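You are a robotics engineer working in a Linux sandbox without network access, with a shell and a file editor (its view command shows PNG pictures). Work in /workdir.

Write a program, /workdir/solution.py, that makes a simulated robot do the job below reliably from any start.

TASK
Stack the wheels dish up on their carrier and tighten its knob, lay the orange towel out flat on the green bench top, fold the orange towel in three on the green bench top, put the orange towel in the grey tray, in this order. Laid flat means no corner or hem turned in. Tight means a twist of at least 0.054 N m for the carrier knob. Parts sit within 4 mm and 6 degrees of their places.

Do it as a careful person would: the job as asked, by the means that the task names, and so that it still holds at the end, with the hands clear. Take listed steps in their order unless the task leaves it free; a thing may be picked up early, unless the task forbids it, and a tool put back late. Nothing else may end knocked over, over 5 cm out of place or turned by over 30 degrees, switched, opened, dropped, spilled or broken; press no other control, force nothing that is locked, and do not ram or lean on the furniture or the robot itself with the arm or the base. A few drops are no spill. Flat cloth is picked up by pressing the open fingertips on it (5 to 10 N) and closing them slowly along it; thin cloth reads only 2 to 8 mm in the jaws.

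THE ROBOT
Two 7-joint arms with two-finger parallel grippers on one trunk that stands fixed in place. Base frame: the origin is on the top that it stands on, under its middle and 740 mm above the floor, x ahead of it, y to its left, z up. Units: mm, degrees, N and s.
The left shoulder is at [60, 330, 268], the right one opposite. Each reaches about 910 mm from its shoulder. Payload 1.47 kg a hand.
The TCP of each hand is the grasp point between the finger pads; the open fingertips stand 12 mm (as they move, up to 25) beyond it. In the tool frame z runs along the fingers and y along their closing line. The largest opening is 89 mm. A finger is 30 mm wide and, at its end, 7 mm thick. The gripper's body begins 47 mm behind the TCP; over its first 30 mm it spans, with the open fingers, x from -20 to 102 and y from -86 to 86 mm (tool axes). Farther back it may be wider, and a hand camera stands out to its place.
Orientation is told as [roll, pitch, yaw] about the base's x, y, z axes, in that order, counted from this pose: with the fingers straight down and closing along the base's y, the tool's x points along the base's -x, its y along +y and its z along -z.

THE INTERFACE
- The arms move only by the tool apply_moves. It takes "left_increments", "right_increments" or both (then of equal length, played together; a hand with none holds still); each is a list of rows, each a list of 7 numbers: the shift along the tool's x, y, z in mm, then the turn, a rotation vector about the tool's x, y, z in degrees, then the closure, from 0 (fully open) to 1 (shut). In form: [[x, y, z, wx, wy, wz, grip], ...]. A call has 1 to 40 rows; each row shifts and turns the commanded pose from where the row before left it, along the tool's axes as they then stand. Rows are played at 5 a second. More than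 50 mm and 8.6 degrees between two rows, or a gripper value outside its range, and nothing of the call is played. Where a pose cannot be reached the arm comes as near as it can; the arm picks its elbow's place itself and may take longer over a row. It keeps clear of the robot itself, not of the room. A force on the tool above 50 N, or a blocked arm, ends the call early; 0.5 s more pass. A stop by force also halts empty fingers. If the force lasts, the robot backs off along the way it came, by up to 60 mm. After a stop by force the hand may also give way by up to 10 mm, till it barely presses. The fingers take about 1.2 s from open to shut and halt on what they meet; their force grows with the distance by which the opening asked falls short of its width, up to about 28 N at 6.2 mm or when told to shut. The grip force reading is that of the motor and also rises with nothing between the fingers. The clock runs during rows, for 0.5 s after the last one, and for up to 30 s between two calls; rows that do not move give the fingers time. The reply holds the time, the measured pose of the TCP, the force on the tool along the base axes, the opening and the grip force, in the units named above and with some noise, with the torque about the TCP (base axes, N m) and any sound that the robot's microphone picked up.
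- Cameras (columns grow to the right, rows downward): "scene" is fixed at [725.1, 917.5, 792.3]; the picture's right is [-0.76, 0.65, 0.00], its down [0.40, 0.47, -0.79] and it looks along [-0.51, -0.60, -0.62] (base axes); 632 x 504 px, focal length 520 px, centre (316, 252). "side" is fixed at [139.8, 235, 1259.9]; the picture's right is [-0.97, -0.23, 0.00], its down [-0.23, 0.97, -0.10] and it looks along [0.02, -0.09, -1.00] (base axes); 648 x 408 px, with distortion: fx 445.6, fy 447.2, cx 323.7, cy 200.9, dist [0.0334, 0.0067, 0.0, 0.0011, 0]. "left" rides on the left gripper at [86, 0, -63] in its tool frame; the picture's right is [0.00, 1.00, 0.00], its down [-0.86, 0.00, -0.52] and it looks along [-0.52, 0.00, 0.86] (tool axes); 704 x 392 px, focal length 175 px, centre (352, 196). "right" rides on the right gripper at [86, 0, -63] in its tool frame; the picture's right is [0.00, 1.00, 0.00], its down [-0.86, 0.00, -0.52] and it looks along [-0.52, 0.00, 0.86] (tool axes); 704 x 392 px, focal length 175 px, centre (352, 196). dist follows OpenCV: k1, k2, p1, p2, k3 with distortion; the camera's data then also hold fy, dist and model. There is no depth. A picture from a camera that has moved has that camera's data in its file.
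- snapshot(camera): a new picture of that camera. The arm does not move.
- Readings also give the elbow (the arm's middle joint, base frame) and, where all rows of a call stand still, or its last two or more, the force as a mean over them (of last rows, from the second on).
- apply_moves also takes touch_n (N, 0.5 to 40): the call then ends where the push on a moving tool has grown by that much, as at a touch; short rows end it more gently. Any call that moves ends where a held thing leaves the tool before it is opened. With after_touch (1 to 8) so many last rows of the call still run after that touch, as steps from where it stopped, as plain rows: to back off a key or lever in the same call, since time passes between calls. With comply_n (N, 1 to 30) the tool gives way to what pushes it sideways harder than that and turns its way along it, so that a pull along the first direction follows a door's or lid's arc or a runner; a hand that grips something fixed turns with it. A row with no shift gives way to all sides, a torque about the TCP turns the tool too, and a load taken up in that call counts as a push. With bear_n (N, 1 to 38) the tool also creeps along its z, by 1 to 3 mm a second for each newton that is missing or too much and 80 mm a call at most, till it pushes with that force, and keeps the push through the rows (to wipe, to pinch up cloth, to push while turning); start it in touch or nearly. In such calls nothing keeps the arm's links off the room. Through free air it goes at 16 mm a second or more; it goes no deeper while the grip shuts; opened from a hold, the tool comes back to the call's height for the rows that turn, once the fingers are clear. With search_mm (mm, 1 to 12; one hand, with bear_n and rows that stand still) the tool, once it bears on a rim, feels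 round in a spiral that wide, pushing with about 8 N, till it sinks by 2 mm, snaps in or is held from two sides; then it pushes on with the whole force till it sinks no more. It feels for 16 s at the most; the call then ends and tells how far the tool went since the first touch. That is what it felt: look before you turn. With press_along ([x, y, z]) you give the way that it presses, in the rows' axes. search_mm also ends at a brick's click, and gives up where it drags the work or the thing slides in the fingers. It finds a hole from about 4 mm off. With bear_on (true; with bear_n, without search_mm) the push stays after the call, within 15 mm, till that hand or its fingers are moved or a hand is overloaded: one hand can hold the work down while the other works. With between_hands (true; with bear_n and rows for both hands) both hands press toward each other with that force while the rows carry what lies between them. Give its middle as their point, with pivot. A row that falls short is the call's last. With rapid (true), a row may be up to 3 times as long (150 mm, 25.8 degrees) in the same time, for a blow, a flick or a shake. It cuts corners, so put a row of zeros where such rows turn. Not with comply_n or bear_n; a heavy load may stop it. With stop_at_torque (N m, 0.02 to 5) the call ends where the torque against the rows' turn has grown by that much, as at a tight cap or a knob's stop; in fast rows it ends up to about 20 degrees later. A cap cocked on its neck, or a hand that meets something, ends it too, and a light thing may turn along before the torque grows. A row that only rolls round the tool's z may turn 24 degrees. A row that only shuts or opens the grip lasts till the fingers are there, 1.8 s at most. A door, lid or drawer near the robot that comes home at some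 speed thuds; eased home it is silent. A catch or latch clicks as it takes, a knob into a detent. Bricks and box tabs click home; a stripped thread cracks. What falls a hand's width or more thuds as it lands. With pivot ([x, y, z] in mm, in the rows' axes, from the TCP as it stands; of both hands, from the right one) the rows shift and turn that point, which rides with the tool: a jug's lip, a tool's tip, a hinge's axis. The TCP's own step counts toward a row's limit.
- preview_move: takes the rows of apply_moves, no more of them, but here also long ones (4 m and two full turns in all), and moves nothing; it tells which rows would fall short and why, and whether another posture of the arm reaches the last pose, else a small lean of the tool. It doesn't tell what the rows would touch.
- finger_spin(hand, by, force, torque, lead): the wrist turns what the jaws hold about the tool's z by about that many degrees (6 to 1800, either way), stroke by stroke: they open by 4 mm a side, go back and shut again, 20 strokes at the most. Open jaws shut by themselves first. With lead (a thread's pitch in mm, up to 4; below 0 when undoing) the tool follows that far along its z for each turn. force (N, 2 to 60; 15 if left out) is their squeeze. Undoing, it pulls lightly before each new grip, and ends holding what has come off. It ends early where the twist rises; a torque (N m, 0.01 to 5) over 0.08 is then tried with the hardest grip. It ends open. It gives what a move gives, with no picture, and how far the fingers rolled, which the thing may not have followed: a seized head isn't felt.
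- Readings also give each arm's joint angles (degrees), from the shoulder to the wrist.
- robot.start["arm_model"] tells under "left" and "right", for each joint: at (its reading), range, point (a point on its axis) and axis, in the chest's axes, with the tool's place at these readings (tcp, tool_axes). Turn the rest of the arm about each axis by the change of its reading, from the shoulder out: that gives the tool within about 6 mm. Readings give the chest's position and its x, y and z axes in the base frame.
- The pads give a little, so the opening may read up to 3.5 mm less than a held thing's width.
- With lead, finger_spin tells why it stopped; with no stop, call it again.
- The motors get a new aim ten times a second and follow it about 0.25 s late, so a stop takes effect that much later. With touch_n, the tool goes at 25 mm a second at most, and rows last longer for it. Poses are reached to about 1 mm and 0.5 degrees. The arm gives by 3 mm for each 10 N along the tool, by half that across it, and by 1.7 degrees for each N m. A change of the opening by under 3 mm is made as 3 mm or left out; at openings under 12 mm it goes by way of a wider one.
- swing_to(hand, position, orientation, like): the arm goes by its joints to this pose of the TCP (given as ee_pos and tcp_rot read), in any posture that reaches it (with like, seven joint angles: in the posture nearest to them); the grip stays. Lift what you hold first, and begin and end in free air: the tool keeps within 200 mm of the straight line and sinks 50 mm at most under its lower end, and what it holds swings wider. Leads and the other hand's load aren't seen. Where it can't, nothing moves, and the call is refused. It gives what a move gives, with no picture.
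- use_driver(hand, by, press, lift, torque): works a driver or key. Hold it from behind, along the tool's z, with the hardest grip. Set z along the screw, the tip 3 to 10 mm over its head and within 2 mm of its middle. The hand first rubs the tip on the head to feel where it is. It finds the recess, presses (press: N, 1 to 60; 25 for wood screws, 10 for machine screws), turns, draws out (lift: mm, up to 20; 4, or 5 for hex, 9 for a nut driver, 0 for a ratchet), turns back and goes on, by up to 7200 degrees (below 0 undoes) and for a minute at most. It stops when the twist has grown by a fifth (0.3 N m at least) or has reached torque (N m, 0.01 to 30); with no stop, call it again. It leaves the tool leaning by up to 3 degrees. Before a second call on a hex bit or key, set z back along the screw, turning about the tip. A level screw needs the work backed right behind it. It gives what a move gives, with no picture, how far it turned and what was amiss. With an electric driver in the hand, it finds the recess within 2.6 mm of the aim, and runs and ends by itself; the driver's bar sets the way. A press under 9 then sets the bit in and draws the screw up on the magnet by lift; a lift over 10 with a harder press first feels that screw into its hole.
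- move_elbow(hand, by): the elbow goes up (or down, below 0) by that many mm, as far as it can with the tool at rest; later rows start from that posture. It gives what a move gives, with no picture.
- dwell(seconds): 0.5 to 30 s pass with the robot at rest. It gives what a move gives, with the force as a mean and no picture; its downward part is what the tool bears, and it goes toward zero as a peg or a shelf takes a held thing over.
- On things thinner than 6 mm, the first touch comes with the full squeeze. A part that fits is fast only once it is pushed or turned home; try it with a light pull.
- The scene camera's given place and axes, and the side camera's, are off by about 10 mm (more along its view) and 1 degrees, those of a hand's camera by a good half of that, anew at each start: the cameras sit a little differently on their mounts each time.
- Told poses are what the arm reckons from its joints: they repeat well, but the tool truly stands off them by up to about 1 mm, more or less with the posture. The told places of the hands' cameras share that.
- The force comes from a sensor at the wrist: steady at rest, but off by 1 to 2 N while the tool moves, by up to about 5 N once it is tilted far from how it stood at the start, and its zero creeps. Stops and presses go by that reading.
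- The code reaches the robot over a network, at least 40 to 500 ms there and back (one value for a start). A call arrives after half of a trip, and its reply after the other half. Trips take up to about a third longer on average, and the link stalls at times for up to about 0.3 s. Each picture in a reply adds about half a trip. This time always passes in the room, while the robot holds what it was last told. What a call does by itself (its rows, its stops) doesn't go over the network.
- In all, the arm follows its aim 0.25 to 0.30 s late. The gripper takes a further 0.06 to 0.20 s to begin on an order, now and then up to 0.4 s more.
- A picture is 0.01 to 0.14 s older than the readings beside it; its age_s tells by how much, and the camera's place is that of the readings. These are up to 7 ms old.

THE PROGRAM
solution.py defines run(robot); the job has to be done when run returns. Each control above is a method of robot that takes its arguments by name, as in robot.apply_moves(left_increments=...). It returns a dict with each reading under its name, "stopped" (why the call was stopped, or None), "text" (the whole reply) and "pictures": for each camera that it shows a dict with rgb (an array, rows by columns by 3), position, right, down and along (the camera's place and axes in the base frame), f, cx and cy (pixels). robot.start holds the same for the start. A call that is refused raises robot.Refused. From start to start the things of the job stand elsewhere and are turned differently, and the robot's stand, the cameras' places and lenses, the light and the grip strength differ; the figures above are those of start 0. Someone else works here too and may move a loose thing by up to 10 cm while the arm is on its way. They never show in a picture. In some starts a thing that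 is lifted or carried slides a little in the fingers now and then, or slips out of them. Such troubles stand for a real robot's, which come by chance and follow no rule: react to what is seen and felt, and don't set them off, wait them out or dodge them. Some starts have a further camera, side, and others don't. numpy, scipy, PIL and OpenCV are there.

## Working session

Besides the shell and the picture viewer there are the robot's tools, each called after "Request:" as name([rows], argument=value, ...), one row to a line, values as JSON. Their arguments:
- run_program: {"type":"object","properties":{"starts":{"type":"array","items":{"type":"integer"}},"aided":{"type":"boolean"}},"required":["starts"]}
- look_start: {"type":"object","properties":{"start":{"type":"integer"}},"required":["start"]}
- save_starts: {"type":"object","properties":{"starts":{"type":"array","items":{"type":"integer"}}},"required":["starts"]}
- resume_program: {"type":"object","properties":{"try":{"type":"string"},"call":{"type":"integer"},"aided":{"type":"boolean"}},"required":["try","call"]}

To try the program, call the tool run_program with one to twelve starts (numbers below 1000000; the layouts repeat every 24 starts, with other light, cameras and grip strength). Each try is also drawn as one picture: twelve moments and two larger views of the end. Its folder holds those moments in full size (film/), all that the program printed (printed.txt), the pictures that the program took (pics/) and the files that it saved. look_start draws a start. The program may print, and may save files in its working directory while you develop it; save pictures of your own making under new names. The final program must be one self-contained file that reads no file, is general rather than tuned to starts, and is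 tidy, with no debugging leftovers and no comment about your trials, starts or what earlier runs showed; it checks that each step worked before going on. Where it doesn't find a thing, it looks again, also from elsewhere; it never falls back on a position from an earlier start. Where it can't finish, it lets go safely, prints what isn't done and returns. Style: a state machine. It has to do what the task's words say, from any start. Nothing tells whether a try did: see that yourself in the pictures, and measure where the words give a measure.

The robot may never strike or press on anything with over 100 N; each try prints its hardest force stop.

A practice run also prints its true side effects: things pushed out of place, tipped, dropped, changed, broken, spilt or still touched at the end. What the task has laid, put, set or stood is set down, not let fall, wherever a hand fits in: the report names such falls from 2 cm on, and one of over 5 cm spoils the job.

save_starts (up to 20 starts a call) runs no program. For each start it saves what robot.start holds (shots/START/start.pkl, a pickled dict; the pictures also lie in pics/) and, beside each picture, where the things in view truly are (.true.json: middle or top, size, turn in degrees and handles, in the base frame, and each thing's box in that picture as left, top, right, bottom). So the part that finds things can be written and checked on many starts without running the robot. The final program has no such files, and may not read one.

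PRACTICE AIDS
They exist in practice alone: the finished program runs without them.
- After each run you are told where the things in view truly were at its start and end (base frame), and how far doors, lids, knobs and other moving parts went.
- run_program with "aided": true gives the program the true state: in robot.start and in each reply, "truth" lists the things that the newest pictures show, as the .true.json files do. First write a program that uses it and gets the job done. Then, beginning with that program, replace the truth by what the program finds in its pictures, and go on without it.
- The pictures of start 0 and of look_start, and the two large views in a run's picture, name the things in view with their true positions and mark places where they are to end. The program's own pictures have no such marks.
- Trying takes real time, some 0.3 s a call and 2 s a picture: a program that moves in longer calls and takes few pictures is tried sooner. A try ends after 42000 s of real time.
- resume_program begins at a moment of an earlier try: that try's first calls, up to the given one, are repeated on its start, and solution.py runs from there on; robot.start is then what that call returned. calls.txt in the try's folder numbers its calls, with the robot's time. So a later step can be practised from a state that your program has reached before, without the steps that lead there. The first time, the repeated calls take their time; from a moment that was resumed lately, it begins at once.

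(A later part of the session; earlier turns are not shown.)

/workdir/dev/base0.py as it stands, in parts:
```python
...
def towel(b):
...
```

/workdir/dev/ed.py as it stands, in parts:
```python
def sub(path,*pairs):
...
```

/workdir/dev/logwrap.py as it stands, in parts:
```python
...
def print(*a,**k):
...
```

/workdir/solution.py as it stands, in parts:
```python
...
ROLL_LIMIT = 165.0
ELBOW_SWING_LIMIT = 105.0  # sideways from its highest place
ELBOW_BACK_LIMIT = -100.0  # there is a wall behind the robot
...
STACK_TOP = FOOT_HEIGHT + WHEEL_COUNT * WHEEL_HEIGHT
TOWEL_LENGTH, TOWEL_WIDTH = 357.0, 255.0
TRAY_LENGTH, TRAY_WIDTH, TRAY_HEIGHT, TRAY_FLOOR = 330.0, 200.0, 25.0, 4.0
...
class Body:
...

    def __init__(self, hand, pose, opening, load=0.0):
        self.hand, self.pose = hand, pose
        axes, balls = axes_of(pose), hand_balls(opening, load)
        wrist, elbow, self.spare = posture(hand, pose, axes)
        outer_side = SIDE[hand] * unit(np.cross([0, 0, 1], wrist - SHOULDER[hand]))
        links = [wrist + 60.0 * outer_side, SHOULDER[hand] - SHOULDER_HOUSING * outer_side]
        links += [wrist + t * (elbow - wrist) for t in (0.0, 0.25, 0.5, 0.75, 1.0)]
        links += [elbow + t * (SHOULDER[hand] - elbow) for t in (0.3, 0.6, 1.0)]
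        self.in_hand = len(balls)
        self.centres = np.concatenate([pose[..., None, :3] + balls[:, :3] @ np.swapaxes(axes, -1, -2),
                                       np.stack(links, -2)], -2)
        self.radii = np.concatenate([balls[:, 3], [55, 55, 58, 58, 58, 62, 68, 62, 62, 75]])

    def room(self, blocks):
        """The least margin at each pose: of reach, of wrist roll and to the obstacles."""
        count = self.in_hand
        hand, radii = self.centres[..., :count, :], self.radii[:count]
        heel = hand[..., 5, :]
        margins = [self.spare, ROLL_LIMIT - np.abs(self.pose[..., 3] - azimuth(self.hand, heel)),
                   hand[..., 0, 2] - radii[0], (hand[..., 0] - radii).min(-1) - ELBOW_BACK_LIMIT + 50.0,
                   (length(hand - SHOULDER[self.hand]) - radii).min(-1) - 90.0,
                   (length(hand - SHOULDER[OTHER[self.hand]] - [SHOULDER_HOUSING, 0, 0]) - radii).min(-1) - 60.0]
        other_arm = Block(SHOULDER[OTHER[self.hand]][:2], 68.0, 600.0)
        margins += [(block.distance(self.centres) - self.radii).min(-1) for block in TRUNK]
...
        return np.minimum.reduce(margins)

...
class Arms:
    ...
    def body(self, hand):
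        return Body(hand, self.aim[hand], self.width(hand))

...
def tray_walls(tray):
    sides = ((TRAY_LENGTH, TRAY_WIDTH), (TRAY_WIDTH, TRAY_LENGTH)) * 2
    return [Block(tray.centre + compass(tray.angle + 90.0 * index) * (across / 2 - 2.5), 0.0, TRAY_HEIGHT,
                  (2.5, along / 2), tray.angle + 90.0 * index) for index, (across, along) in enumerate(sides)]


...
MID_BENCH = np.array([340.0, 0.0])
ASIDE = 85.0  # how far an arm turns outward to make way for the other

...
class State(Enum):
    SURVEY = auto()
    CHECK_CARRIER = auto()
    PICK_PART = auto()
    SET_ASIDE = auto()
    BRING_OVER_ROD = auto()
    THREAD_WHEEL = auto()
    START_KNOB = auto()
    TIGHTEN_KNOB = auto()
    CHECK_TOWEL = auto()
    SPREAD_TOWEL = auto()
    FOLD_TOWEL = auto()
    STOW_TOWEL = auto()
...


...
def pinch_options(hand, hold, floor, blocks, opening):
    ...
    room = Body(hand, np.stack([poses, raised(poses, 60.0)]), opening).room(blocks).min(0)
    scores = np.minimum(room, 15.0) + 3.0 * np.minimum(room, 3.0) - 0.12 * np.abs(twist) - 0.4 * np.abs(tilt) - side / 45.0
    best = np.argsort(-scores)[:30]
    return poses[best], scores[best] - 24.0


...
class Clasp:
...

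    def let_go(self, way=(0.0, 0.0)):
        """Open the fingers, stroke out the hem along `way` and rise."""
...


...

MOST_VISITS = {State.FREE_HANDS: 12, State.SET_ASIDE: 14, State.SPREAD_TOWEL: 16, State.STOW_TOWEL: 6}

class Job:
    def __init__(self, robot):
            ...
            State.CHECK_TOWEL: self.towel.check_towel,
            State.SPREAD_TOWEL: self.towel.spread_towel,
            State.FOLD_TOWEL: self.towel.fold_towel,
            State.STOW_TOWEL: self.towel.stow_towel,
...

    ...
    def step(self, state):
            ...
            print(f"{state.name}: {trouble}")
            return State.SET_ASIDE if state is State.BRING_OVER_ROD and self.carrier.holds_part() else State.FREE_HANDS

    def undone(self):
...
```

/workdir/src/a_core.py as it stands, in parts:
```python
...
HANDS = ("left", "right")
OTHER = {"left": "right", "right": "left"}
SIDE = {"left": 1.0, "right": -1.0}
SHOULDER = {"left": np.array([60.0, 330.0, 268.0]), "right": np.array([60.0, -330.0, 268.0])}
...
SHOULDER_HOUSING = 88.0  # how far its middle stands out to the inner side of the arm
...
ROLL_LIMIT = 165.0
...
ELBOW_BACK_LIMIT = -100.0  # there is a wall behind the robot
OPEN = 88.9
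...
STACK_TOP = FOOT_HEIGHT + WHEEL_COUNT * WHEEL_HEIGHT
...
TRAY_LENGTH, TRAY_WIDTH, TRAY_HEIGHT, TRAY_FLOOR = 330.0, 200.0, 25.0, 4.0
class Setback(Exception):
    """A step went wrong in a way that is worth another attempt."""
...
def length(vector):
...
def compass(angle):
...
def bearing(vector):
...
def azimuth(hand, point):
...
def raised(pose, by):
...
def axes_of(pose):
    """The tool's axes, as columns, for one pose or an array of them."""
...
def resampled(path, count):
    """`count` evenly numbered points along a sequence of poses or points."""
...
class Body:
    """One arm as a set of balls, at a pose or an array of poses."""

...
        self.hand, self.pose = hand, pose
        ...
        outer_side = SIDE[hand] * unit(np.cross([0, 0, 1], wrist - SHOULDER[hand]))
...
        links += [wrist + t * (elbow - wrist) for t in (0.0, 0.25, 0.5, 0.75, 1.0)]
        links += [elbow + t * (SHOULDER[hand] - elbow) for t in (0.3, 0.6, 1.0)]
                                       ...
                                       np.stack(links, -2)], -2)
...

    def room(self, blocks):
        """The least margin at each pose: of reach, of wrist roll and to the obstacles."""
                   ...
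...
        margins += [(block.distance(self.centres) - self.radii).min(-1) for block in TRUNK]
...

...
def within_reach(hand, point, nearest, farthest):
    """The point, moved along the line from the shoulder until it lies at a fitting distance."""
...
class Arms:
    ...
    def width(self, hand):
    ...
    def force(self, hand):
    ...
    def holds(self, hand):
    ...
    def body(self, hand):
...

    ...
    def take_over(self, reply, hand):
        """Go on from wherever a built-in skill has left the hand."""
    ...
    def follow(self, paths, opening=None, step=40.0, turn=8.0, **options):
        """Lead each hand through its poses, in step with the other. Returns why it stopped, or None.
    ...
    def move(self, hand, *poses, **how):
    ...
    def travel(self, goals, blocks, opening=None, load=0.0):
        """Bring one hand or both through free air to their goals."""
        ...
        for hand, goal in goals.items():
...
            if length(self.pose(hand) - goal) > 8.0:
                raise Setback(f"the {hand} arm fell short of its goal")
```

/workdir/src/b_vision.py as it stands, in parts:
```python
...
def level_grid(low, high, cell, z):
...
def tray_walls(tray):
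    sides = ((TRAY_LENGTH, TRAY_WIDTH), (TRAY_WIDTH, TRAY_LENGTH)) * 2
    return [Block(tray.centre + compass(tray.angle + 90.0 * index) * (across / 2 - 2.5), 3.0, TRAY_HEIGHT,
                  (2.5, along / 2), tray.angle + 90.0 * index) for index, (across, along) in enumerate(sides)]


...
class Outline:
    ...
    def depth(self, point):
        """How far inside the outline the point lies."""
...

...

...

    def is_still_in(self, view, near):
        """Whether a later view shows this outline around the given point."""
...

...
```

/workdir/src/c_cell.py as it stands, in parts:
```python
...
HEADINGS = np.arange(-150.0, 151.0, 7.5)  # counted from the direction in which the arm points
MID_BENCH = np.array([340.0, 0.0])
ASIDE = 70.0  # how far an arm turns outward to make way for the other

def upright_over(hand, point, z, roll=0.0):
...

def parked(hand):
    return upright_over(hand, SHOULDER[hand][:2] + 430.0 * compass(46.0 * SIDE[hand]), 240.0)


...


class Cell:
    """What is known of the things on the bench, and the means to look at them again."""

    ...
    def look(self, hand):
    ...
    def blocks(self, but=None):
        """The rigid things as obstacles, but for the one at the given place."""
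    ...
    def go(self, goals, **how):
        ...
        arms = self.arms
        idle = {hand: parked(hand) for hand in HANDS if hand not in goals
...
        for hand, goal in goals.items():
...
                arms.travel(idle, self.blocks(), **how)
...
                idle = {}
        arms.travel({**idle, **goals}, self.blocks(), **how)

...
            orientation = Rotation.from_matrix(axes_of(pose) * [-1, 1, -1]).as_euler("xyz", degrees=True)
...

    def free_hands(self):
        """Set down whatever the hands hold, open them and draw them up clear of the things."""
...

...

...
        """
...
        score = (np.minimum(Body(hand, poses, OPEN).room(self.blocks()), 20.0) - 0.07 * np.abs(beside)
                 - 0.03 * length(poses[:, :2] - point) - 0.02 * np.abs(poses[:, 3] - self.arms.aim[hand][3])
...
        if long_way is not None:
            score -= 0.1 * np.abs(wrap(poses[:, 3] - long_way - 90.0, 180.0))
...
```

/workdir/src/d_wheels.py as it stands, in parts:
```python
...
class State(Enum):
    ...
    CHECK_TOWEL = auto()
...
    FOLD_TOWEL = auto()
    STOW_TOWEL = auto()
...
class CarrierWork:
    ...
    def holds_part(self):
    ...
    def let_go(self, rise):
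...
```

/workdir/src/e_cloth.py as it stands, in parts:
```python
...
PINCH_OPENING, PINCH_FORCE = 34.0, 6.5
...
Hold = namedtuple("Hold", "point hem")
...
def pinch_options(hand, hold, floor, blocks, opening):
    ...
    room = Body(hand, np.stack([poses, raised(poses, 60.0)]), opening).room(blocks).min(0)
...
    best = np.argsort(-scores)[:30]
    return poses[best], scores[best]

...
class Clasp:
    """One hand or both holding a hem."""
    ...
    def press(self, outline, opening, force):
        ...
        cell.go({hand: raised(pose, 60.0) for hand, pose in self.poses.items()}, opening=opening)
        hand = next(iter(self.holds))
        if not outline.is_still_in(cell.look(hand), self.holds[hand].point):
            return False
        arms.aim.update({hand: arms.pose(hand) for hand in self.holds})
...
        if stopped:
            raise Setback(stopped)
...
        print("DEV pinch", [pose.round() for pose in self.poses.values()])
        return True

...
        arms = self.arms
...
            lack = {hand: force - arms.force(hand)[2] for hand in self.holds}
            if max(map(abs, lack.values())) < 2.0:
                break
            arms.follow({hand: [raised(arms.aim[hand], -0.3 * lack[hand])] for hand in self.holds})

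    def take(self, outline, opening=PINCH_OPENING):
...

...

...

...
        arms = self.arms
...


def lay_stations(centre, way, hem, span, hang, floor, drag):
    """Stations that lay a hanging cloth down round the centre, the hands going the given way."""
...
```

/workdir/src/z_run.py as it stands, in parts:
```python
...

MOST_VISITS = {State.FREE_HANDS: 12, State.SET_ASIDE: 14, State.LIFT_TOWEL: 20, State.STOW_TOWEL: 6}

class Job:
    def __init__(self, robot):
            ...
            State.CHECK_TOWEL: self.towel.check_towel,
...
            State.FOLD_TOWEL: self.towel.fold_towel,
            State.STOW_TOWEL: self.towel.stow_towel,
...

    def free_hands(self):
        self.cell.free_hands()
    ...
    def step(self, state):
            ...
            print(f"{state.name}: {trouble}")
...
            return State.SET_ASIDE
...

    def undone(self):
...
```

```bash
cd /workdir; python3 - <<'E'
import sys; sys.path.insert(0,'dev')
from ed import sub
sub('a_core.py',
'357.0, 255.0','356.0, 254.0',
'ELBOW_SWING_LIMIT = 105.0','ELBOW_SWING_LIMIT = 120.0',
'def __init__(self, hand, pose, opening, load=0.0):','def __init__(self, hand, pose, opening, load=0.0, first_joint=None):',
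'''        links = [wrist + 60.0 * outer_side, SHOULDER[hand] - SHOULDER_HOUSING * outer_side]
''','''        housing = -outer_side if first_joint is None else np.append(compass(-SIDE[hand] * (first_joint + 90.0)), 0.0)
        links = [wrist + 60.0 * outer_side, SHOULDER[hand] + SHOULDER_HOUSING * housing]
''',
'[55, 55, 58,','[55, 62, 58,',
''' - 90.0,
                   (length(hand - SHOULDER[OTHER[self.hand]] - [SHOULDER_HOUSING, 0, 0]) - radii).min(-1) - 60.0]''',' - 90.0]',
'68.0, 600.0)','76.0, 600.0)',
'return Body(hand, self.aim[hand], self.width(hand))','return Body(hand, self.aim[hand], self.width(hand), first_joint=self.reading[hand + "_joint angles"][0])',
'''            if length(self.pose(hand) - goal) > 8.0:
                raise Setback(f"the {hand} arm fell short of its goal")''',
'''            if 8.0 < length(self.pose(hand) - goal) < 80.0:
                self.move(hand, goal, step=15.0, turn=4.0)
            if length(self.pose(hand) - goal) > 8.0:
                raise Setback(f"the {hand} arm fell short of its goal")''')
sub('b_vision.py','(across / 2 - 2.5), 0.0, TRAY_HEIGHT,','(across / 2 - 2.5), 3.0, TRAY_HEIGHT,',
'''    def is_still_in(''','''    def tip(self, way):
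        """The point that lies farthest along the bearing."""
        return self.points[(self.points @ compass(way)).argmax()]

    def hollow(self, one, two):
        """How far the outline falls short of the straight line between two of its points."""
        return max(-self.depth(point) for point in resampled([one, two], 25))

    def is_still_in(''')
sub('c_cell.py',
('def parked(','class Cell'),'''def parked(hand):
    return upright_over(hand, SHOULDER[hand][:2] + 430.0 * compass(46.0 * SIDE[hand]), 240.0)


def aside(hand):
    return upright_over(hand, SHOULDER[hand][:2] + 465.0 * compass(ASIDE * SIDE[hand]), 240.0)


''',
'ASIDE = 85.0','ASIDE = 70.0',
('        idle = {hand: parked(hand) for hand in HANDS if hand not in goals\n','    def free_hands'),
'''        idle = {hand: parked(hand) for hand in HANDS if hand not in goals
                and min(length(arms.aim[hand] - pose) for pose in (parked(hand), aside(hand))) > 10.0}
        for hand, goal in goals.items():
            if OTHER[hand] not in goals and length(goal[:2] - SHOULDER[OTHER[hand]][:2]) < 250.0:
                arms.travel(idle, self.blocks(), **how)
                self.make_way(OTHER[hand], goal)
                idle = {}
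        arms.travel({**idle, **goals}, self.blocks(), **how)

    def make_way(self, hand, point):
        """Turn the housing on a waiting arm's shoulder away from a point where the other hand works."""
        toward, pose = SIDE[hand] * azimuth(hand, point), aside(hand)
        first_joint = -90.0 - toward + (95.0 if toward > -30.0 else -95.0)
        if abs(self.arms.reading[hand + "_joint angles"][0] - first_joint) > 25.0:
            orientation = Rotation.from_matrix(axes_of(pose) * [-1, 1, -1]).as_euler("xyz", degrees=True)
            like = [float(first_joint), 0.0, float(-ASIDE - first_joint), 117.0, 0.0, 63.0, 0.0]
            reply = self.robot.swing_to(hand=hand, position=pose[:3].tolist(), orientation=orientation.tolist(), like=like)
            self.arms.take_over(reply, hand)

''',
('    def look_down_on','        if long_way is not None'),
'''    def look_down_on(self, hand, point, z, long_way=None, ahead=0.0):
        """Look at the point from above, with the TCP about `ahead` short of it toward the camera's side.

        The picture's long side lies along `long_way` if that is given.
        """
        poses = np.array([upright_over(hand, within_reach(hand, point + shift, 310.0, 640.0), z, roll)
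                          for shift in level_grid((-80, -80), (161, 81), 40.0, 0.0).reshape(-1, 3)[:, :2] for roll in HEADINGS])
        beside = ((point - poses[:, :2]) * compass(poses[:, 3])).sum(-1) - ahead
        score = (np.minimum(Body(hand, poses, OPEN).room(self.blocks()), 20.0) - 0.07 * np.abs(beside)
                 - 0.03 * length(poses[:, :2] - point) - 0.02 * np.abs(poses[:, 3] - self.arms.aim[hand][3])
                 - 10.0 * (length(poses[:, :2] - SHOULDER[OTHER[hand]][:2]) < 250.0))
''')
sub('e_cloth.py',
'''    scores = np.minimum(room, 15.0) + 3.0 * np.minimum(room, 3.0) - 0.12 * np.abs(twist) - 0.4 * np.abs(tilt) - side / 45.0
''','''    scores = (np.minimum(room - 15.0, 0.0) + 10.0 * np.minimum(room - 3.0, 0.0)
              - 0.2 * np.abs(twist) - 0.4 * np.abs(tilt) - side / 45.0)
''','scores[best] - 24.0','scores[best]',
('    def let_go(self, way','def lay_stations'),
'''    def let_go(self):
        self.shift((0.0, 0.0), (0.0, 0.0), (0.0, 0.0, 70.0), opening=PINCH_OPENING, step=25.0)

    def slip_off(self, way):
        """Ease the jaws and draw them off the hem, which tips it forward."""
        self.shift((0.0, 0.0), (0.0, 0.0), 40.0 * compass(way), (*(45.0 * compass(way)), 70.0), opening=13.0, step=(9.0, 9.0, 9.0, 25.0))

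    def remaining(self):
        """The clasp of those hands that still hold the cloth, as they stand now."""
        arms = self.arms
        poses = {hand: arms.aim[hand] for hand in self.holds if arms.holds(hand)}
        return Clasp(self.cell, {hand: Hold(pose[:2], pose[3] - self.to_hem[hand]) for hand, pose in poses.items()}, poses)


''',
'''        hand = next(iter(self.holds))
        if not outline.is_still_in(cell.look(hand), self.holds[hand].point):
            return False
        arms.aim.update({hand: arms.pose(hand) for hand in self.holds})
        arms.follow({hand: [raised(pose, 14.0), pose] for hand, pose in self.poses.items()}, step=(16.0, 4.0))
        for _ in range(3):
            lack = {hand: force - arms.force(hand)[2] for hand in self.holds}
            if max(map(abs, lack.values())) < 2.0:
                break
            arms.follow({hand: [raised(arms.aim[hand], -0.3 * lack[hand])] for hand in self.holds})
        print("DEV pinch", [pose.round() for pose in self.poses.values()])
        return True
''','''        hand = next(iter(self.holds))
        if not outline.is_still_in(cell.look(hand), self.holds[hand].point):
            return False
        arms.aim.update({hand: arms.pose(hand) for hand in self.holds})
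        stopped = arms.follow({hand: [raised(pose, 24.0), pose] for hand, pose in self.poses.items()}, step=(18.0, 4.0))
        if stopped:
            raise Setback(stopped)
        self.bear_down(force)
        print("DEV pinch", [pose.round() for pose in self.poses.values()])
        return True

    def bear_down(self, force):
        arms = self.arms
        for _ in range(5):
            lack = {hand: force - arms.force(hand)[2] for hand in self.holds}
            if max(map(abs, lack.values())) < 2.0:
                break
            arms.follow({hand: [raised(arms.aim[hand], -0.3 * lack[hand])] for hand in self.holds})
''')
sub('d_wheels.py','    SPREAD_TOWEL = auto()\n','    LIFT_TOWEL = auto()\n    LAY_TOWEL = auto()\n    SMOOTH_TOWEL = auto()\n')
sub('z_run.py','State.SPREAD_TOWEL: 16','State.LIFT_TOWEL: 20',
'            State.SPREAD_TOWEL: self.towel.spread_towel,\n','''            State.LIFT_TOWEL: self.towel.lift_towel,
            State.LAY_TOWEL: self.towel.lay_towel,
            State.SMOOTH_TOWEL: self.towel.smooth_towel,
''',
'''            return State.SET_ASIDE if state is State.BRING_OVER_ROD and self.carrier.holds_part() else State.FREE_HANDS
''','''        if state is State.BRING_OVER_ROD and self.carrier.holds_part():
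            return State.SET_ASIDE
        if state in (State.LIFT_TOWEL, State.LAY_TOWEL) and self.towel.hangs_by_one_hand():
            return State.LAY_TOWEL
        return State.FREE_HANDS
''')
E
```

```text
(no output)
```

```bash
cd /workdir; ls; ls src dev runs | head -150; wc -l src/*; cat dev/build.sh
```

```text
__pycache__
dev
pics
runs
shots
solution.py
src
start0
tmp
dev:
at.py
base0.py
brief.py
build.sh
devlib.py
dry.py
dryx.py
e1.py
e2.py
e3.py
ear.py
ed.py
fake.py
fakebot.py
logwrap.py
mont.py
ops.py
pinch.py
short.py
show.py
spin.py
stowpics.py
tops.py
x6.py
x7.py
zoom.py

runs:
002_start8
003_start12
003_start14
003_start19
003_start8
004_start104
004_start11
004_start13
004_start19
004_start32
004_start56
004_start8
004_start80
005_start0
005_start1
005_start10
005_start12
005_start14
005_start16
005_start17
005_start18
005_start19
005_start3
005_start5
005_start8
006_start0
006_start12
006_start17
006_start24
006_start31
006_start32
006_start33
006_start39
006_start40
006_start41
006_start5
006_start56
007_start12
007_start18
007_start24
007_start32
007_start33
007_start40
007_start41
007_start48
007_start56
007_start64
007_start80
007_start88

src:
a_core.py
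b_vision.py
c_cell.py
d_wheels.py
e_cloth.py
f_towel.py
z_run.py
  452 src/a_core.py
  396 src/b_vision.py
  185 src/c_cell.py
  299 src/d_wheels.py
  206 src/e_cloth.py
  215 src/f_towel.py
   74 src/z_run.py
 1827 total
#!/bin/bash
# build.sh dev|final
cd /workdir
if [ "$1" = final ]; then cat src/[a-z]_*.py | grep -v '"DEV\|# DEV' > solution.py; else cat src/[a-z]_*.py dev/logwrap.py $2 > solution.py; fi
python3 -m py_compile solution.py && wc -l solution.py
```

```bash
cd /workdir; cat src/a_core.py
```

```text
"""Stack the wheels on their carrier and tighten its knob, then lay the towel out flat, fold it
in three and put it in the tray.

Units are mm, degrees and N, in the base frame. A pose is [x, y, z, heading, lean_x, lean_y]: the
TCP, the compass direction of the hand's camera side, and how far the wrist leans along x and y.
"""
import math
from collections import Counter, namedtuple
from enum import Enum, auto

import cv2
import numpy as np
from scipy.optimize import least_squares
from scipy.spatial.transform import Rotation

# The robot.
HANDS = ("left", "right")
OTHER = {"left": "right", "right": "left"}
SIDE = {"left": 1.0, "right": -1.0}
SHOULDER = {"left": np.array([60.0, 330.0, 268.0]), "right": np.array([60.0, -330.0, 268.0])}
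UPPER_ARM, FOREARM, WRIST_OFFSET, HAND_LENGTH = 297.7, 351.2, 76.0, 247.0
SHOULDER_HOUSING = 88.0  # how far its middle stands out to the inner side of the arm
WRIST_SPAN = (142.0, 638.0)  # least and greatest distance from the shoulder to the wrist
ROLL_LIMIT = 165.0
ELBOW_SWING_LIMIT = 120.0  # sideways from its highest place
ELBOW_BACK_LIMIT = -100.0  # there is a wall behind the robot
OPEN = 88.9
CAMERA = (92.0, 0.0, -72.0)  # middle of a hand camera's housing, in the tool frame

# The things.
WHEEL_COUNT, WHEEL_RADIUS, WHEEL_HEIGHT = 4, 28.0, 26.0
HUB_RADIUS, HUB_HEIGHT = 22.5, 25.5
KNOB_RADIUS, KNOB_HEIGHT, KNOB_NECK, THREAD_PITCH = 14.5, 18.0, 5.0, 1.25
FOOT_RADIUS, FOOT_HEIGHT, ROD_TOP = 45.0, 14.0, 127.0
STACK_TOP = FOOT_HEIGHT + WHEEL_COUNT * WHEEL_HEIGHT
TOWEL_LENGTH, TOWEL_WIDTH = 356.0, 254.0
TRAY_LENGTH, TRAY_WIDTH, TRAY_HEIGHT, TRAY_FLOOR = 330.0, 200.0, 25.0, 4.0


class Setback(Exception):
    """A step went wrong in a way that is worth another attempt."""


# ---------------------------------------------------------------------------------- geometry

def wrap(angle, period=360.0):
    return (angle + period / 2) % period - period / 2


def length(vector):
    return np.linalg.norm(vector, axis=-1)


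def unit(vector):
    return vector / np.maximum(length(vector), 1e-9)[..., None]


def compass(angle):
    return np.stack([np.cos(np.radians(angle)), np.sin(np.radians(angle))], axis=-1)


def bearing(vector):
    return np.degrees(np.arctan2(vector[..., 1], vector[..., 0]))


def turned(points, angle):
    return np.asarray(points) @ np.array([compass(angle), compass(angle + 90)])


def azimuth(hand, point):
    return bearing(point[..., :2] - SHOULDER[hand][:2])


def at_height(point, z):
    return np.array([point[0], point[1], z], float)


def shifted(pose, shift):
    """The pose moved by an (x, y) or (x, y, z) shift."""
    moved = np.array(pose, float)
    moved[..., :len(shift)] += shift
    return moved


def raised(pose, by):
    return shifted(pose, (0.0, 0.0, by))


def axes_of(pose):
    """The tool's axes, as columns, for one pose or an array of them."""
    flat = np.reshape(pose, (-1, 6))
    cos, sin = compass(flat[:, 3]).T
    zero = np.zeros(len(flat))
    upright = np.stack([cos, sin, zero, sin, -cos, zero, zero, zero, zero - 1], -1).reshape(-1, 3, 3)
    lean = Rotation.from_rotvec(np.stack([-flat[:, 5], flat[:, 4], zero], -1), degrees=True)
    return (lean.as_matrix() @ upright).reshape(np.shape(pose)[:-1] + (3, 3))


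def pose_of(position, axes):
    up = -axes[:, 2]
    lean = unit(up[:2]) * math.degrees(math.atan2(length(up[:2]), up[2]))
    side = Rotation.from_rotvec([lean[1], -lean[0], 0.0], degrees=True).apply(axes[:, 0])
    return np.array([*position, bearing(side), *lean])


def pose_holding(point, offset, heading, lean=(0.0, 0.0)):
    """The pose(s) at which the tool-frame point `offset` lies at `point`."""
    shape = np.broadcast_shapes(np.shape(point)[:-1], np.shape(heading), np.shape(lean)[:-1])
    pose = np.zeros(shape + (6,))
    pose[..., 3], pose[..., 4:] = heading, lean
    pose[..., :3] = point - point_on(pose, offset)
    return pose


def point_on(pose, offset):
    """Where the tool-frame point `offset` lies at this pose."""
    return pose[..., :3] + (axes_of(pose) @ np.asarray(offset, float)[..., None])[..., 0]


def offset_of(pose, point):
    return axes_of(pose).T @ (point - pose[:3])


def tip_length(opening):
    """How far the fingertips stand beyond the TCP; they swing out on 55 mm links."""
    return math.sqrt(55.0 ** 2 - (opening / 2 - 9.0) ** 2) - 30.0


def resampled(path, count):
    """`count` evenly numbered points along a sequence of poses or points."""
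    path = np.asarray(path, float)
    where = np.linspace(0, len(path) - 1, count)
    return np.stack([np.interp(where, np.arange(len(path)), column) for column in path.T], -1)


# --------------------------------------------------------------------------- room for the arms

class Block(namedtuple("Block", "centre radius top half angle", defaults=((0.0, 0.0), 0.0))):
    """An upright obstacle: a rectangle with the given half sides, grown by a radius."""

    def gap(self, points):
        """Distance in plan from the points to the outline, negative inside."""
        along = compass(self.angle)
        x, y = points[..., 0] - self.centre[0], points[..., 1] - self.centre[1]
        u = np.abs(x * along[0] + y * along[1]) - self.half[0]
        v = np.abs(y * along[0] - x * along[1]) - self.half[1]
        return corner_distance(u, v) - self.radius

    def distance(self, points):
        return corner_distance(self.gap(points), points[..., 2] - self.top)


def corner_distance(u, v):
    return np.hypot(np.maximum(u, 0), np.maximum(v, 0)) + np.minimum(np.maximum(u, v), 0)


TRUNK = [Block((0.0, 0.0), 26.0, 1500.0), Block((0.0, 0.0), 48.0, 100.0),
         Block((-12.0, 0.0), 4.0, 130.0, (78.0, 26.0))]
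PEDESTALS = [Block(SHOULDER[hand][:2], radius, top) for hand in HANDS
             for radius, top in ((50.0, 320.0), (64.0, 12.0))]


def hand_balls(opening, load):
    """Balls [x, y, z, radius] in the tool frame that cover the hand, its camera and a round load."""
    y, z = opening / 2, tip_length(opening)
    balls = [(*CAMERA, 28), (58, 0, -103, 18), (-48, 0, -105, 30),
             (0, 0, -145, 48), (0, 0, -200, 48), (0, 0, -250, 50)] + ([(0, 0, 19, load)] if load else [])
    for s in (-1, 1):
        balls += [(8, s * (y + 4), z - 7, 7), (-8, s * (y + 4), z - 7, 7), (0, s * (y + 7), z - 30, 15),
                  (0, s * (y + 20), z - 58, 22), (0, s * 25, -85, 38)]
    return np.array(balls, float)


def posture(hand, pose, axes):
    """Wrist and elbow of the elbow-up posture, and the mm of reach that it has to spare."""
    shoulder, tool_z = SHOULDER[hand], axes[..., 2]
    heel = pose[..., :3] - HAND_LENGTH * tool_z
    outward = unit((heel - shoulder) * [1, 1, 0])
    wrist = heel - WRIST_OFFSET * unit(outward - (outward * tool_z).sum(-1, keepdims=True) * tool_z)
    span, ahead = length(wrist - shoulder), ((wrist - shoulder) * outward).sum(-1)
    bend = np.arccos(np.clip((UPPER_ARM ** 2 + span ** 2 - FOREARM ** 2) / (2 * UPPER_ARM * span), -1, 1))
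    rise = (np.arctan2(wrist[..., 2] - shoulder[2], ahead) + bend)[..., None]
    elbow = shoulder + UPPER_ARM * (np.cos(rise) * outward + np.sin(rise) * [0, 0, 1])
    spare = np.minimum.reduce([span - WRIST_SPAN[0], WRIST_SPAN[1] - span, ahead - 110.0, wall_gap(elbow, outward) - 5.0])
    return wrist, elbow, spare


def wall_gap(elbow, outward):
    """Room between the wall and the elbow, whose housing stands out to the side of the arm."""
    return elbow[..., 0] - 30.0 * np.abs(outward[..., 1]) - ELBOW_BACK_LIMIT


class Body:
    """One arm as a set of balls, at a pose or an array of poses."""

    def __init__(self, hand, pose, opening, load=0.0, first_joint=None):
        self.hand, self.pose = hand, pose
        axes, balls = axes_of(pose), hand_balls(opening, load)
        wrist, elbow, self.spare = posture(hand, pose, axes)
        outer_side = SIDE[hand] * unit(np.cross([0, 0, 1], wrist - SHOULDER[hand]))
        housing = -outer_side if first_joint is None else np.append(compass(-SIDE[hand] * (first_joint + 90.0)), 0.0)
        links = [wrist + 60.0 * outer_side, SHOULDER[hand] + SHOULDER_HOUSING * housing]
        links += [wrist + t * (elbow - wrist) for t in (0.0, 0.25, 0.5, 0.75, 1.0)]
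        links += [elbow + t * (SHOULDER[hand] - elbow) for t in (0.3, 0.6, 1.0)]
        self.in_hand = len(balls)
        self.centres = np.concatenate([pose[..., None, :3] + balls[:, :3] @ np.swapaxes(axes, -1, -2),
                                       np.stack(links, -2)], -2)
        self.radii = np.concatenate([balls[:, 3], [55, 62, 58, 58, 58, 62, 68, 62, 62, 75]])

    def room(self, blocks):
        """The least margin at each pose: of reach, of wrist roll and to the obstacles."""
        count = self.in_hand
        hand, radii = self.centres[..., :count, :], self.radii[:count]
        heel = hand[..., 5, :]
        margins = [self.spare, ROLL_LIMIT - np.abs(self.pose[..., 3] - azimuth(self.hand, heel)),
                   hand[..., 0, 2] - radii[0], (hand[..., 0] - radii).min(-1) - ELBOW_BACK_LIMIT + 50.0,
                   (length(hand - SHOULDER[self.hand]) - radii).min(-1) - 90.0]
        other_arm = Block(SHOULDER[OTHER[self.hand]][:2], 76.0, 600.0)
        margins += [(block.distance(self.centres) - self.radii).min(-1) for block in TRUNK]
        margins += [(block.distance(hand) - radii).min(-1) for block in [other_arm, *PEDESTALS, *blocks]]
        return np.minimum.reduce(margins)

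    def gap_to(self, other):
        apart = length(self.centres[..., :, None, :] - other.centres[..., None, :, :])
        return (apart - self.radii[:, None] - other.radii).min((-1, -2))


def arc(hand, start, goal, bulge):
    """Poses from start to goal that go round the shoulder rather than past it."""
    def polar(pose):
        angle = azimuth(hand, pose)
        return [angle, length(pose[:2] - SHOULDER[hand][:2]), pose[2], pose[3],
                pose[4:] @ compass(angle), pose[4:] @ compass(angle + 90)]

    count = 2 + int(max(length(goal[:3] - start[:3]) / 55.0, length(goal[3:] - start[3:]) / 20.0, bulge / 20.0))
    angle, reach, z, heading, out, across = resampled([polar(start), polar(goal)], count).T
    reach = reach + bulge * np.sin(np.linspace(0, math.pi, count))
    lean = compass(angle) * out[:, None] + compass(angle + 90) * across[:, None]
    return np.column_stack([SHOULDER[hand][:2] + compass(angle) * reach[:, None], z, heading, lean])


def within_reach(hand, point, nearest, farthest):
    """The point, moved along the line from the shoulder until it lies at a fitting distance."""
    away = point[:2] - SHOULDER[hand][:2]
    return SHOULDER[hand][:2] + unit(away) * np.clip(length(away), nearest, farthest)


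def routes(hand, start, goal):
    """Ways from start to goal, the shortest first."""
    for level in (0.0, 125.0, 205.0, 280.0):
        if 0.0 < level <= min(start[2], goal[2]):
            continue
        for nearest in (300.0, 0.0)[level == 0.0:]:
            first, last = (np.array([*within_reach(hand, pose, nearest, math.inf), level, *pose[3:]])
                           if pose[2] < level else pose for pose in (start, goal))
            climb = resampled([start, first], 1 + math.ceil(length(first - start) / 55.0))
            sink = resampled([last, goal], 1 + math.ceil(length(last - goal) / 55.0))
            for bulge in (0.0, 80.0, 160.0, -80.0):
                yield np.concatenate([climb[:-1], arc(hand, first, last, bulge), sink[1:]])


# ------------------------------------------------------------------------------------ motion

class Linkage:
    """Foresees how an arm's joints follow the tool, each step with the least change of angles."""

    def __init__(self, hand, model, chest):
        self.hand, self.rest, self.axes = hand, np.array(model["at"]), unit(np.array(model["axis"]))
        self.points = np.array(model["point"]) + chest
        self.tcp, self.tool_axes = np.array(model["tcp"]) + chest, np.array(model["tool_axes"]).T

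    def frames(self, angles):
        """A point on each joint's axis, these axes, the TCP and the tool's axes."""
        turn, shift, points, axes = np.eye(3), np.zeros(3), [], []
        joints = Rotation.from_rotvec(self.axes * (angles - self.rest)[:, None], degrees=True).as_matrix()
        for point, axis, joint in zip(self.points, self.axes, joints):
            points.append(turn @ point + shift)
            axes.append(turn @ axis)
            turn, shift = turn @ joint, shift + turn @ (point - joint @ point)
        return np.array(points), np.array(axes), turn @ self.tcp + shift, turn @ self.tool_axes

    def clear_steps(self, angles, poses):
        """How many steps the arm can take along the poses before its elbow swings aside or nears the wall."""
        angles, joints = np.array(angles, float), []
        for pose, goal in zip(poses, axes_of(poses)):
            for part in (0.34, 0.5, 1.0):
                points, axes, tcp, tool_axes = self.frames(angles)
                lack = np.concatenate([pose[:3] - tcp, Rotation.from_matrix(goal @ tool_axes.T).as_rotvec()])
                rates = np.vstack([np.cross(axes, tcp - points).T, axes.T])
                angles += part * np.degrees(np.linalg.pinv(rates) @ lack).clip(-30.0, 30.0)
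            joints.append(self.frames(angles)[0])
        elbows, wrists = np.array(joints)[:, 3], np.array(joints)[:, 5]
        outward = unit((wrists - SHOULDER[self.hand])[:, :2])
        gap, aside = wall_gap(elbows, outward), np.abs(((elbows - SHOULDER[self.hand])[:, :2] * turned(outward, 90.0)).sum(1))
        cramped = (gap < min(0.0, gap[0] - 5.0)) | (aside > max(ELBOW_SWING_LIMIT, aside[0] + 40.0))
        return cramped.argmax() - 1 if cramped.any() else len(poses) - 1


class Arms:
    """Moves the two arms by poses in the base frame and keeps their latest readings."""

    def __init__(self, robot):
        self.robot, self.reading = robot, robot.start
        self.linkage = {hand: Linkage(hand, robot.start["arm_model"][hand], robot.start["chest position"])
                        for hand in HANDS}
        self.aim = {hand: self.pose(hand) for hand in HANDS}
        self.opening = {hand: self.width(hand) for hand in HANDS}

    def pose(self, hand):
        turn = Rotation.from_euler("xyz", self.reading[hand + "_tcp_rot"], degrees=True)
        pose = pose_of(self.reading[hand + "_ee_pos"], turn.as_matrix() * [-1, 1, -1])
        by_joint = azimuth(hand, pose) + SIDE[hand] * self.reading[hand + "_joint angles"][6]
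        pose[3] = by_joint + wrap(pose[3] - by_joint)
        return pose

    def width(self, hand):
        return float(np.clip(self.reading[hand + "_gripper_width"], 0.0, OPEN))

    def force(self, hand):
        return np.array(self.reading.get(hand + "_mean force", self.reading[hand + "_contact_force"]))

    def holds(self, hand):
        return self.opening[hand] == 0.0 and self.width(hand) > 1.15

    def body(self, hand):
        return Body(hand, self.aim[hand], self.width(hand), first_joint=self.reading[hand + "_joint angles"][0])

    def note(self, reply, hands=()):
        """Take in a reply. A hand that was stopped or fell short goes on from where it is."""
        self.reading = reply
        for hand in hands:
            pose = self.pose(hand)
            if reply["stopped"] or length(pose - self.aim[hand]) > 8.0:
                self.aim[hand] = pose
        return reply["stopped"]

    def take_over(self, reply, hand):
        """Go on from wherever a built-in skill has left the hand."""
        self.reading = reply
        self.aim[hand] = self.pose(hand)

    def rest(self, seconds):
        self.note(self.robot.dwell(seconds=seconds))

    def follow(self, paths, opening=None, step=40.0, turn=8.0, **options):
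        """Lead each hand through its poses, in step with the other. Returns why it stopped, or None.

        `opening` and `step` (mm a row) are one value, or one for each pose.
        """
        count = len(next(iter(paths.values())))
        steps = np.broadcast_to(step, count)
        tracks = {hand: [np.append(self.aim[hand], self.opening[hand])] for hand in paths}
        for index in range(count):
            goals = {hand: np.append(path[index], self.opening[hand] if opening is None
                                     else np.broadcast_to(opening, count)[index]) for hand, path in paths.items()}
            changes = [goals[hand] - tracks[hand][-1] for hand in paths]
            rows = max(max(length(c[:3]) / steps[index], length(c[3:6]) / turn) for c in changes)
            for hand, track in tracks.items():
                track.extend(resampled([track[-1], goals[hand]], max(1, math.ceil(rows - 1e-6)) + 1)[1:])
        return self.play({hand: np.array(track) for hand, track in tracks.items()}, options)

    def play(self, tracks, options):
        """Send the tracks in calls of up to 40 rows, raising an elbow where it would stray too far."""
        first, last, lifted = 0, len(next(iter(tracks.values()))) - 1, set()
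        while first < last:
            clear = {hand: self.linkage[hand].clear_steps(self.reading[hand + "_joint angles"], track[first:first + 41, :6])
                     for hand, track in tracks.items()}
            cramped = min(clear, key=clear.get)
            end = first + max(clear[cramped], int((cramped, first) in lifted))
            if end > first:
                rows = {hand + "_increments": self.rows(track[first:end + 1]) for hand, track in tracks.items()}
                reply = self.robot.apply_moves(**rows, **options)
                for hand, track in tracks.items():
                    self.aim[hand], self.opening[hand] = track[end, :6].copy(), track[end, 6]
                if self.note(reply, tracks):
                    return reply["stopped"]
            if end < min(first + 40, last):
                lifted.add((cramped, end))
                self.note(self.robot.move_elbow(hand=cramped, by=250))
            first = end
        return None

    @staticmethod
    def rows(track):
        axes = axes_of(track[:, :6])
        into_tool = np.swapaxes(axes[:-1], 1, 2)
        shifts = (into_tool @ np.diff(track[:, :3], axis=0)[..., None])[..., 0]
        turns = Rotation.from_matrix(into_tool @ axes[1:]).as_rotvec(degrees=True)
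        closures = np.clip(1.0 - track[1:, 6] / OPEN, 0.0, 1.0)
        return np.column_stack([shifts, turns, closures]).round(4).tolist()

    def move(self, hand, *poses, **how):
        return self.follow({hand: poses}, **how)

    def grip(self, hand, opening):
        return self.move(hand, self.aim[hand], opening=opening)

    def settle(self, hand, pose):
        """Go to a nearby pose in free air and work off what the arm lacks of it."""
        self.move(hand, pose, step=15.0)
        lack = pose - self.pose(hand)
        if length(lack[:2]) > 1.5 or length(lack[4:]) > 1.0:
            self.move(hand, self.aim[hand] + 0.7 * lack)

    def route(self, hand, goal, blocks, opening, load, other):
        """The first way to the goal with room to spare, else the roomiest: (margin, poses)."""
        best = (-math.inf, None)
        for path in routes(hand, self.aim[hand], goal):
            body = Body(hand, resampled(path, 3 * len(path) - 2), opening, load)
            room = np.minimum(body.room(blocks), body.gap_to(other))
            margin = room.min() - min(room[0] - 2.0, room[-1] - 2.0, 12.0)
            if margin > best[0]:
                best = (margin, path)
            if margin >= 0.0:
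                break
        return best

    def travel(self, goals, blocks, opening=None, load=0.0):
        """Bring one hand or both through free air to their goals."""
        if not goals:
            return
        wide = {hand: max(self.width(hand), opening or 0.0) for hand in HANDS}
        now = {hand: self.body(hand) for hand in HANDS}
        then = {hand: Body(hand, goals[hand], wide[hand]) if hand in goals else now[hand] for hand in HANDS}

        def way(hand, bodies):
            return self.route(hand, goals[hand], blocks, wide[hand], load, bodies[OTHER[hand]])

        late = {hand: way(hand, then) for hand in goals}
        count = max(len(path) for _, path in late.values())
        stages = [{hand: resampled(path, count) for hand, (_, path) in late.items()}]
        margin = min(margin for margin, _ in late.values())
        if len(goals) == 2:
            gaps = Body("left", stages[0]["left"], wide["left"]).gap_to(Body("right", stages[0]["right"], wide["right"]))
            if gaps.min() < min(gaps[0], gaps[-1], 40.0) - 2.0 or margin < 0.0:
                early = {hand: way(hand, now) for hand in HANDS}
                lead = max(HANDS, key=lambda hand: min(early[hand][0], late[OTHER[hand]][0]))
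                margin = min(early[lead][0], late[OTHER[lead]][0])
                stages = [{lead: early[lead][1]}, {OTHER[lead]: late[OTHER[lead]][1]}]
        if margin < -9.0:
            raise Setback("there is no clear way for the arm")
        pace = dict(step=45.0, turn=15.0) if load else dict(step=70.0, turn=23.0)
        for stage in stages:
            paths = {hand: [*path[1:], path[-1]] for hand, path in stage.items()}
            stopped = self.follow(paths, opening, rapid=True, **pace)
            if stopped:
                raise Setback(stopped)
        for hand, goal in goals.items():
            if 8.0 < length(self.pose(hand) - goal) < 80.0:
                self.move(hand, goal, step=15.0, turn=4.0)
            if length(self.pose(hand) - goal) > 8.0:
                raise Setback(f"the {hand} arm fell short of its goal")
```

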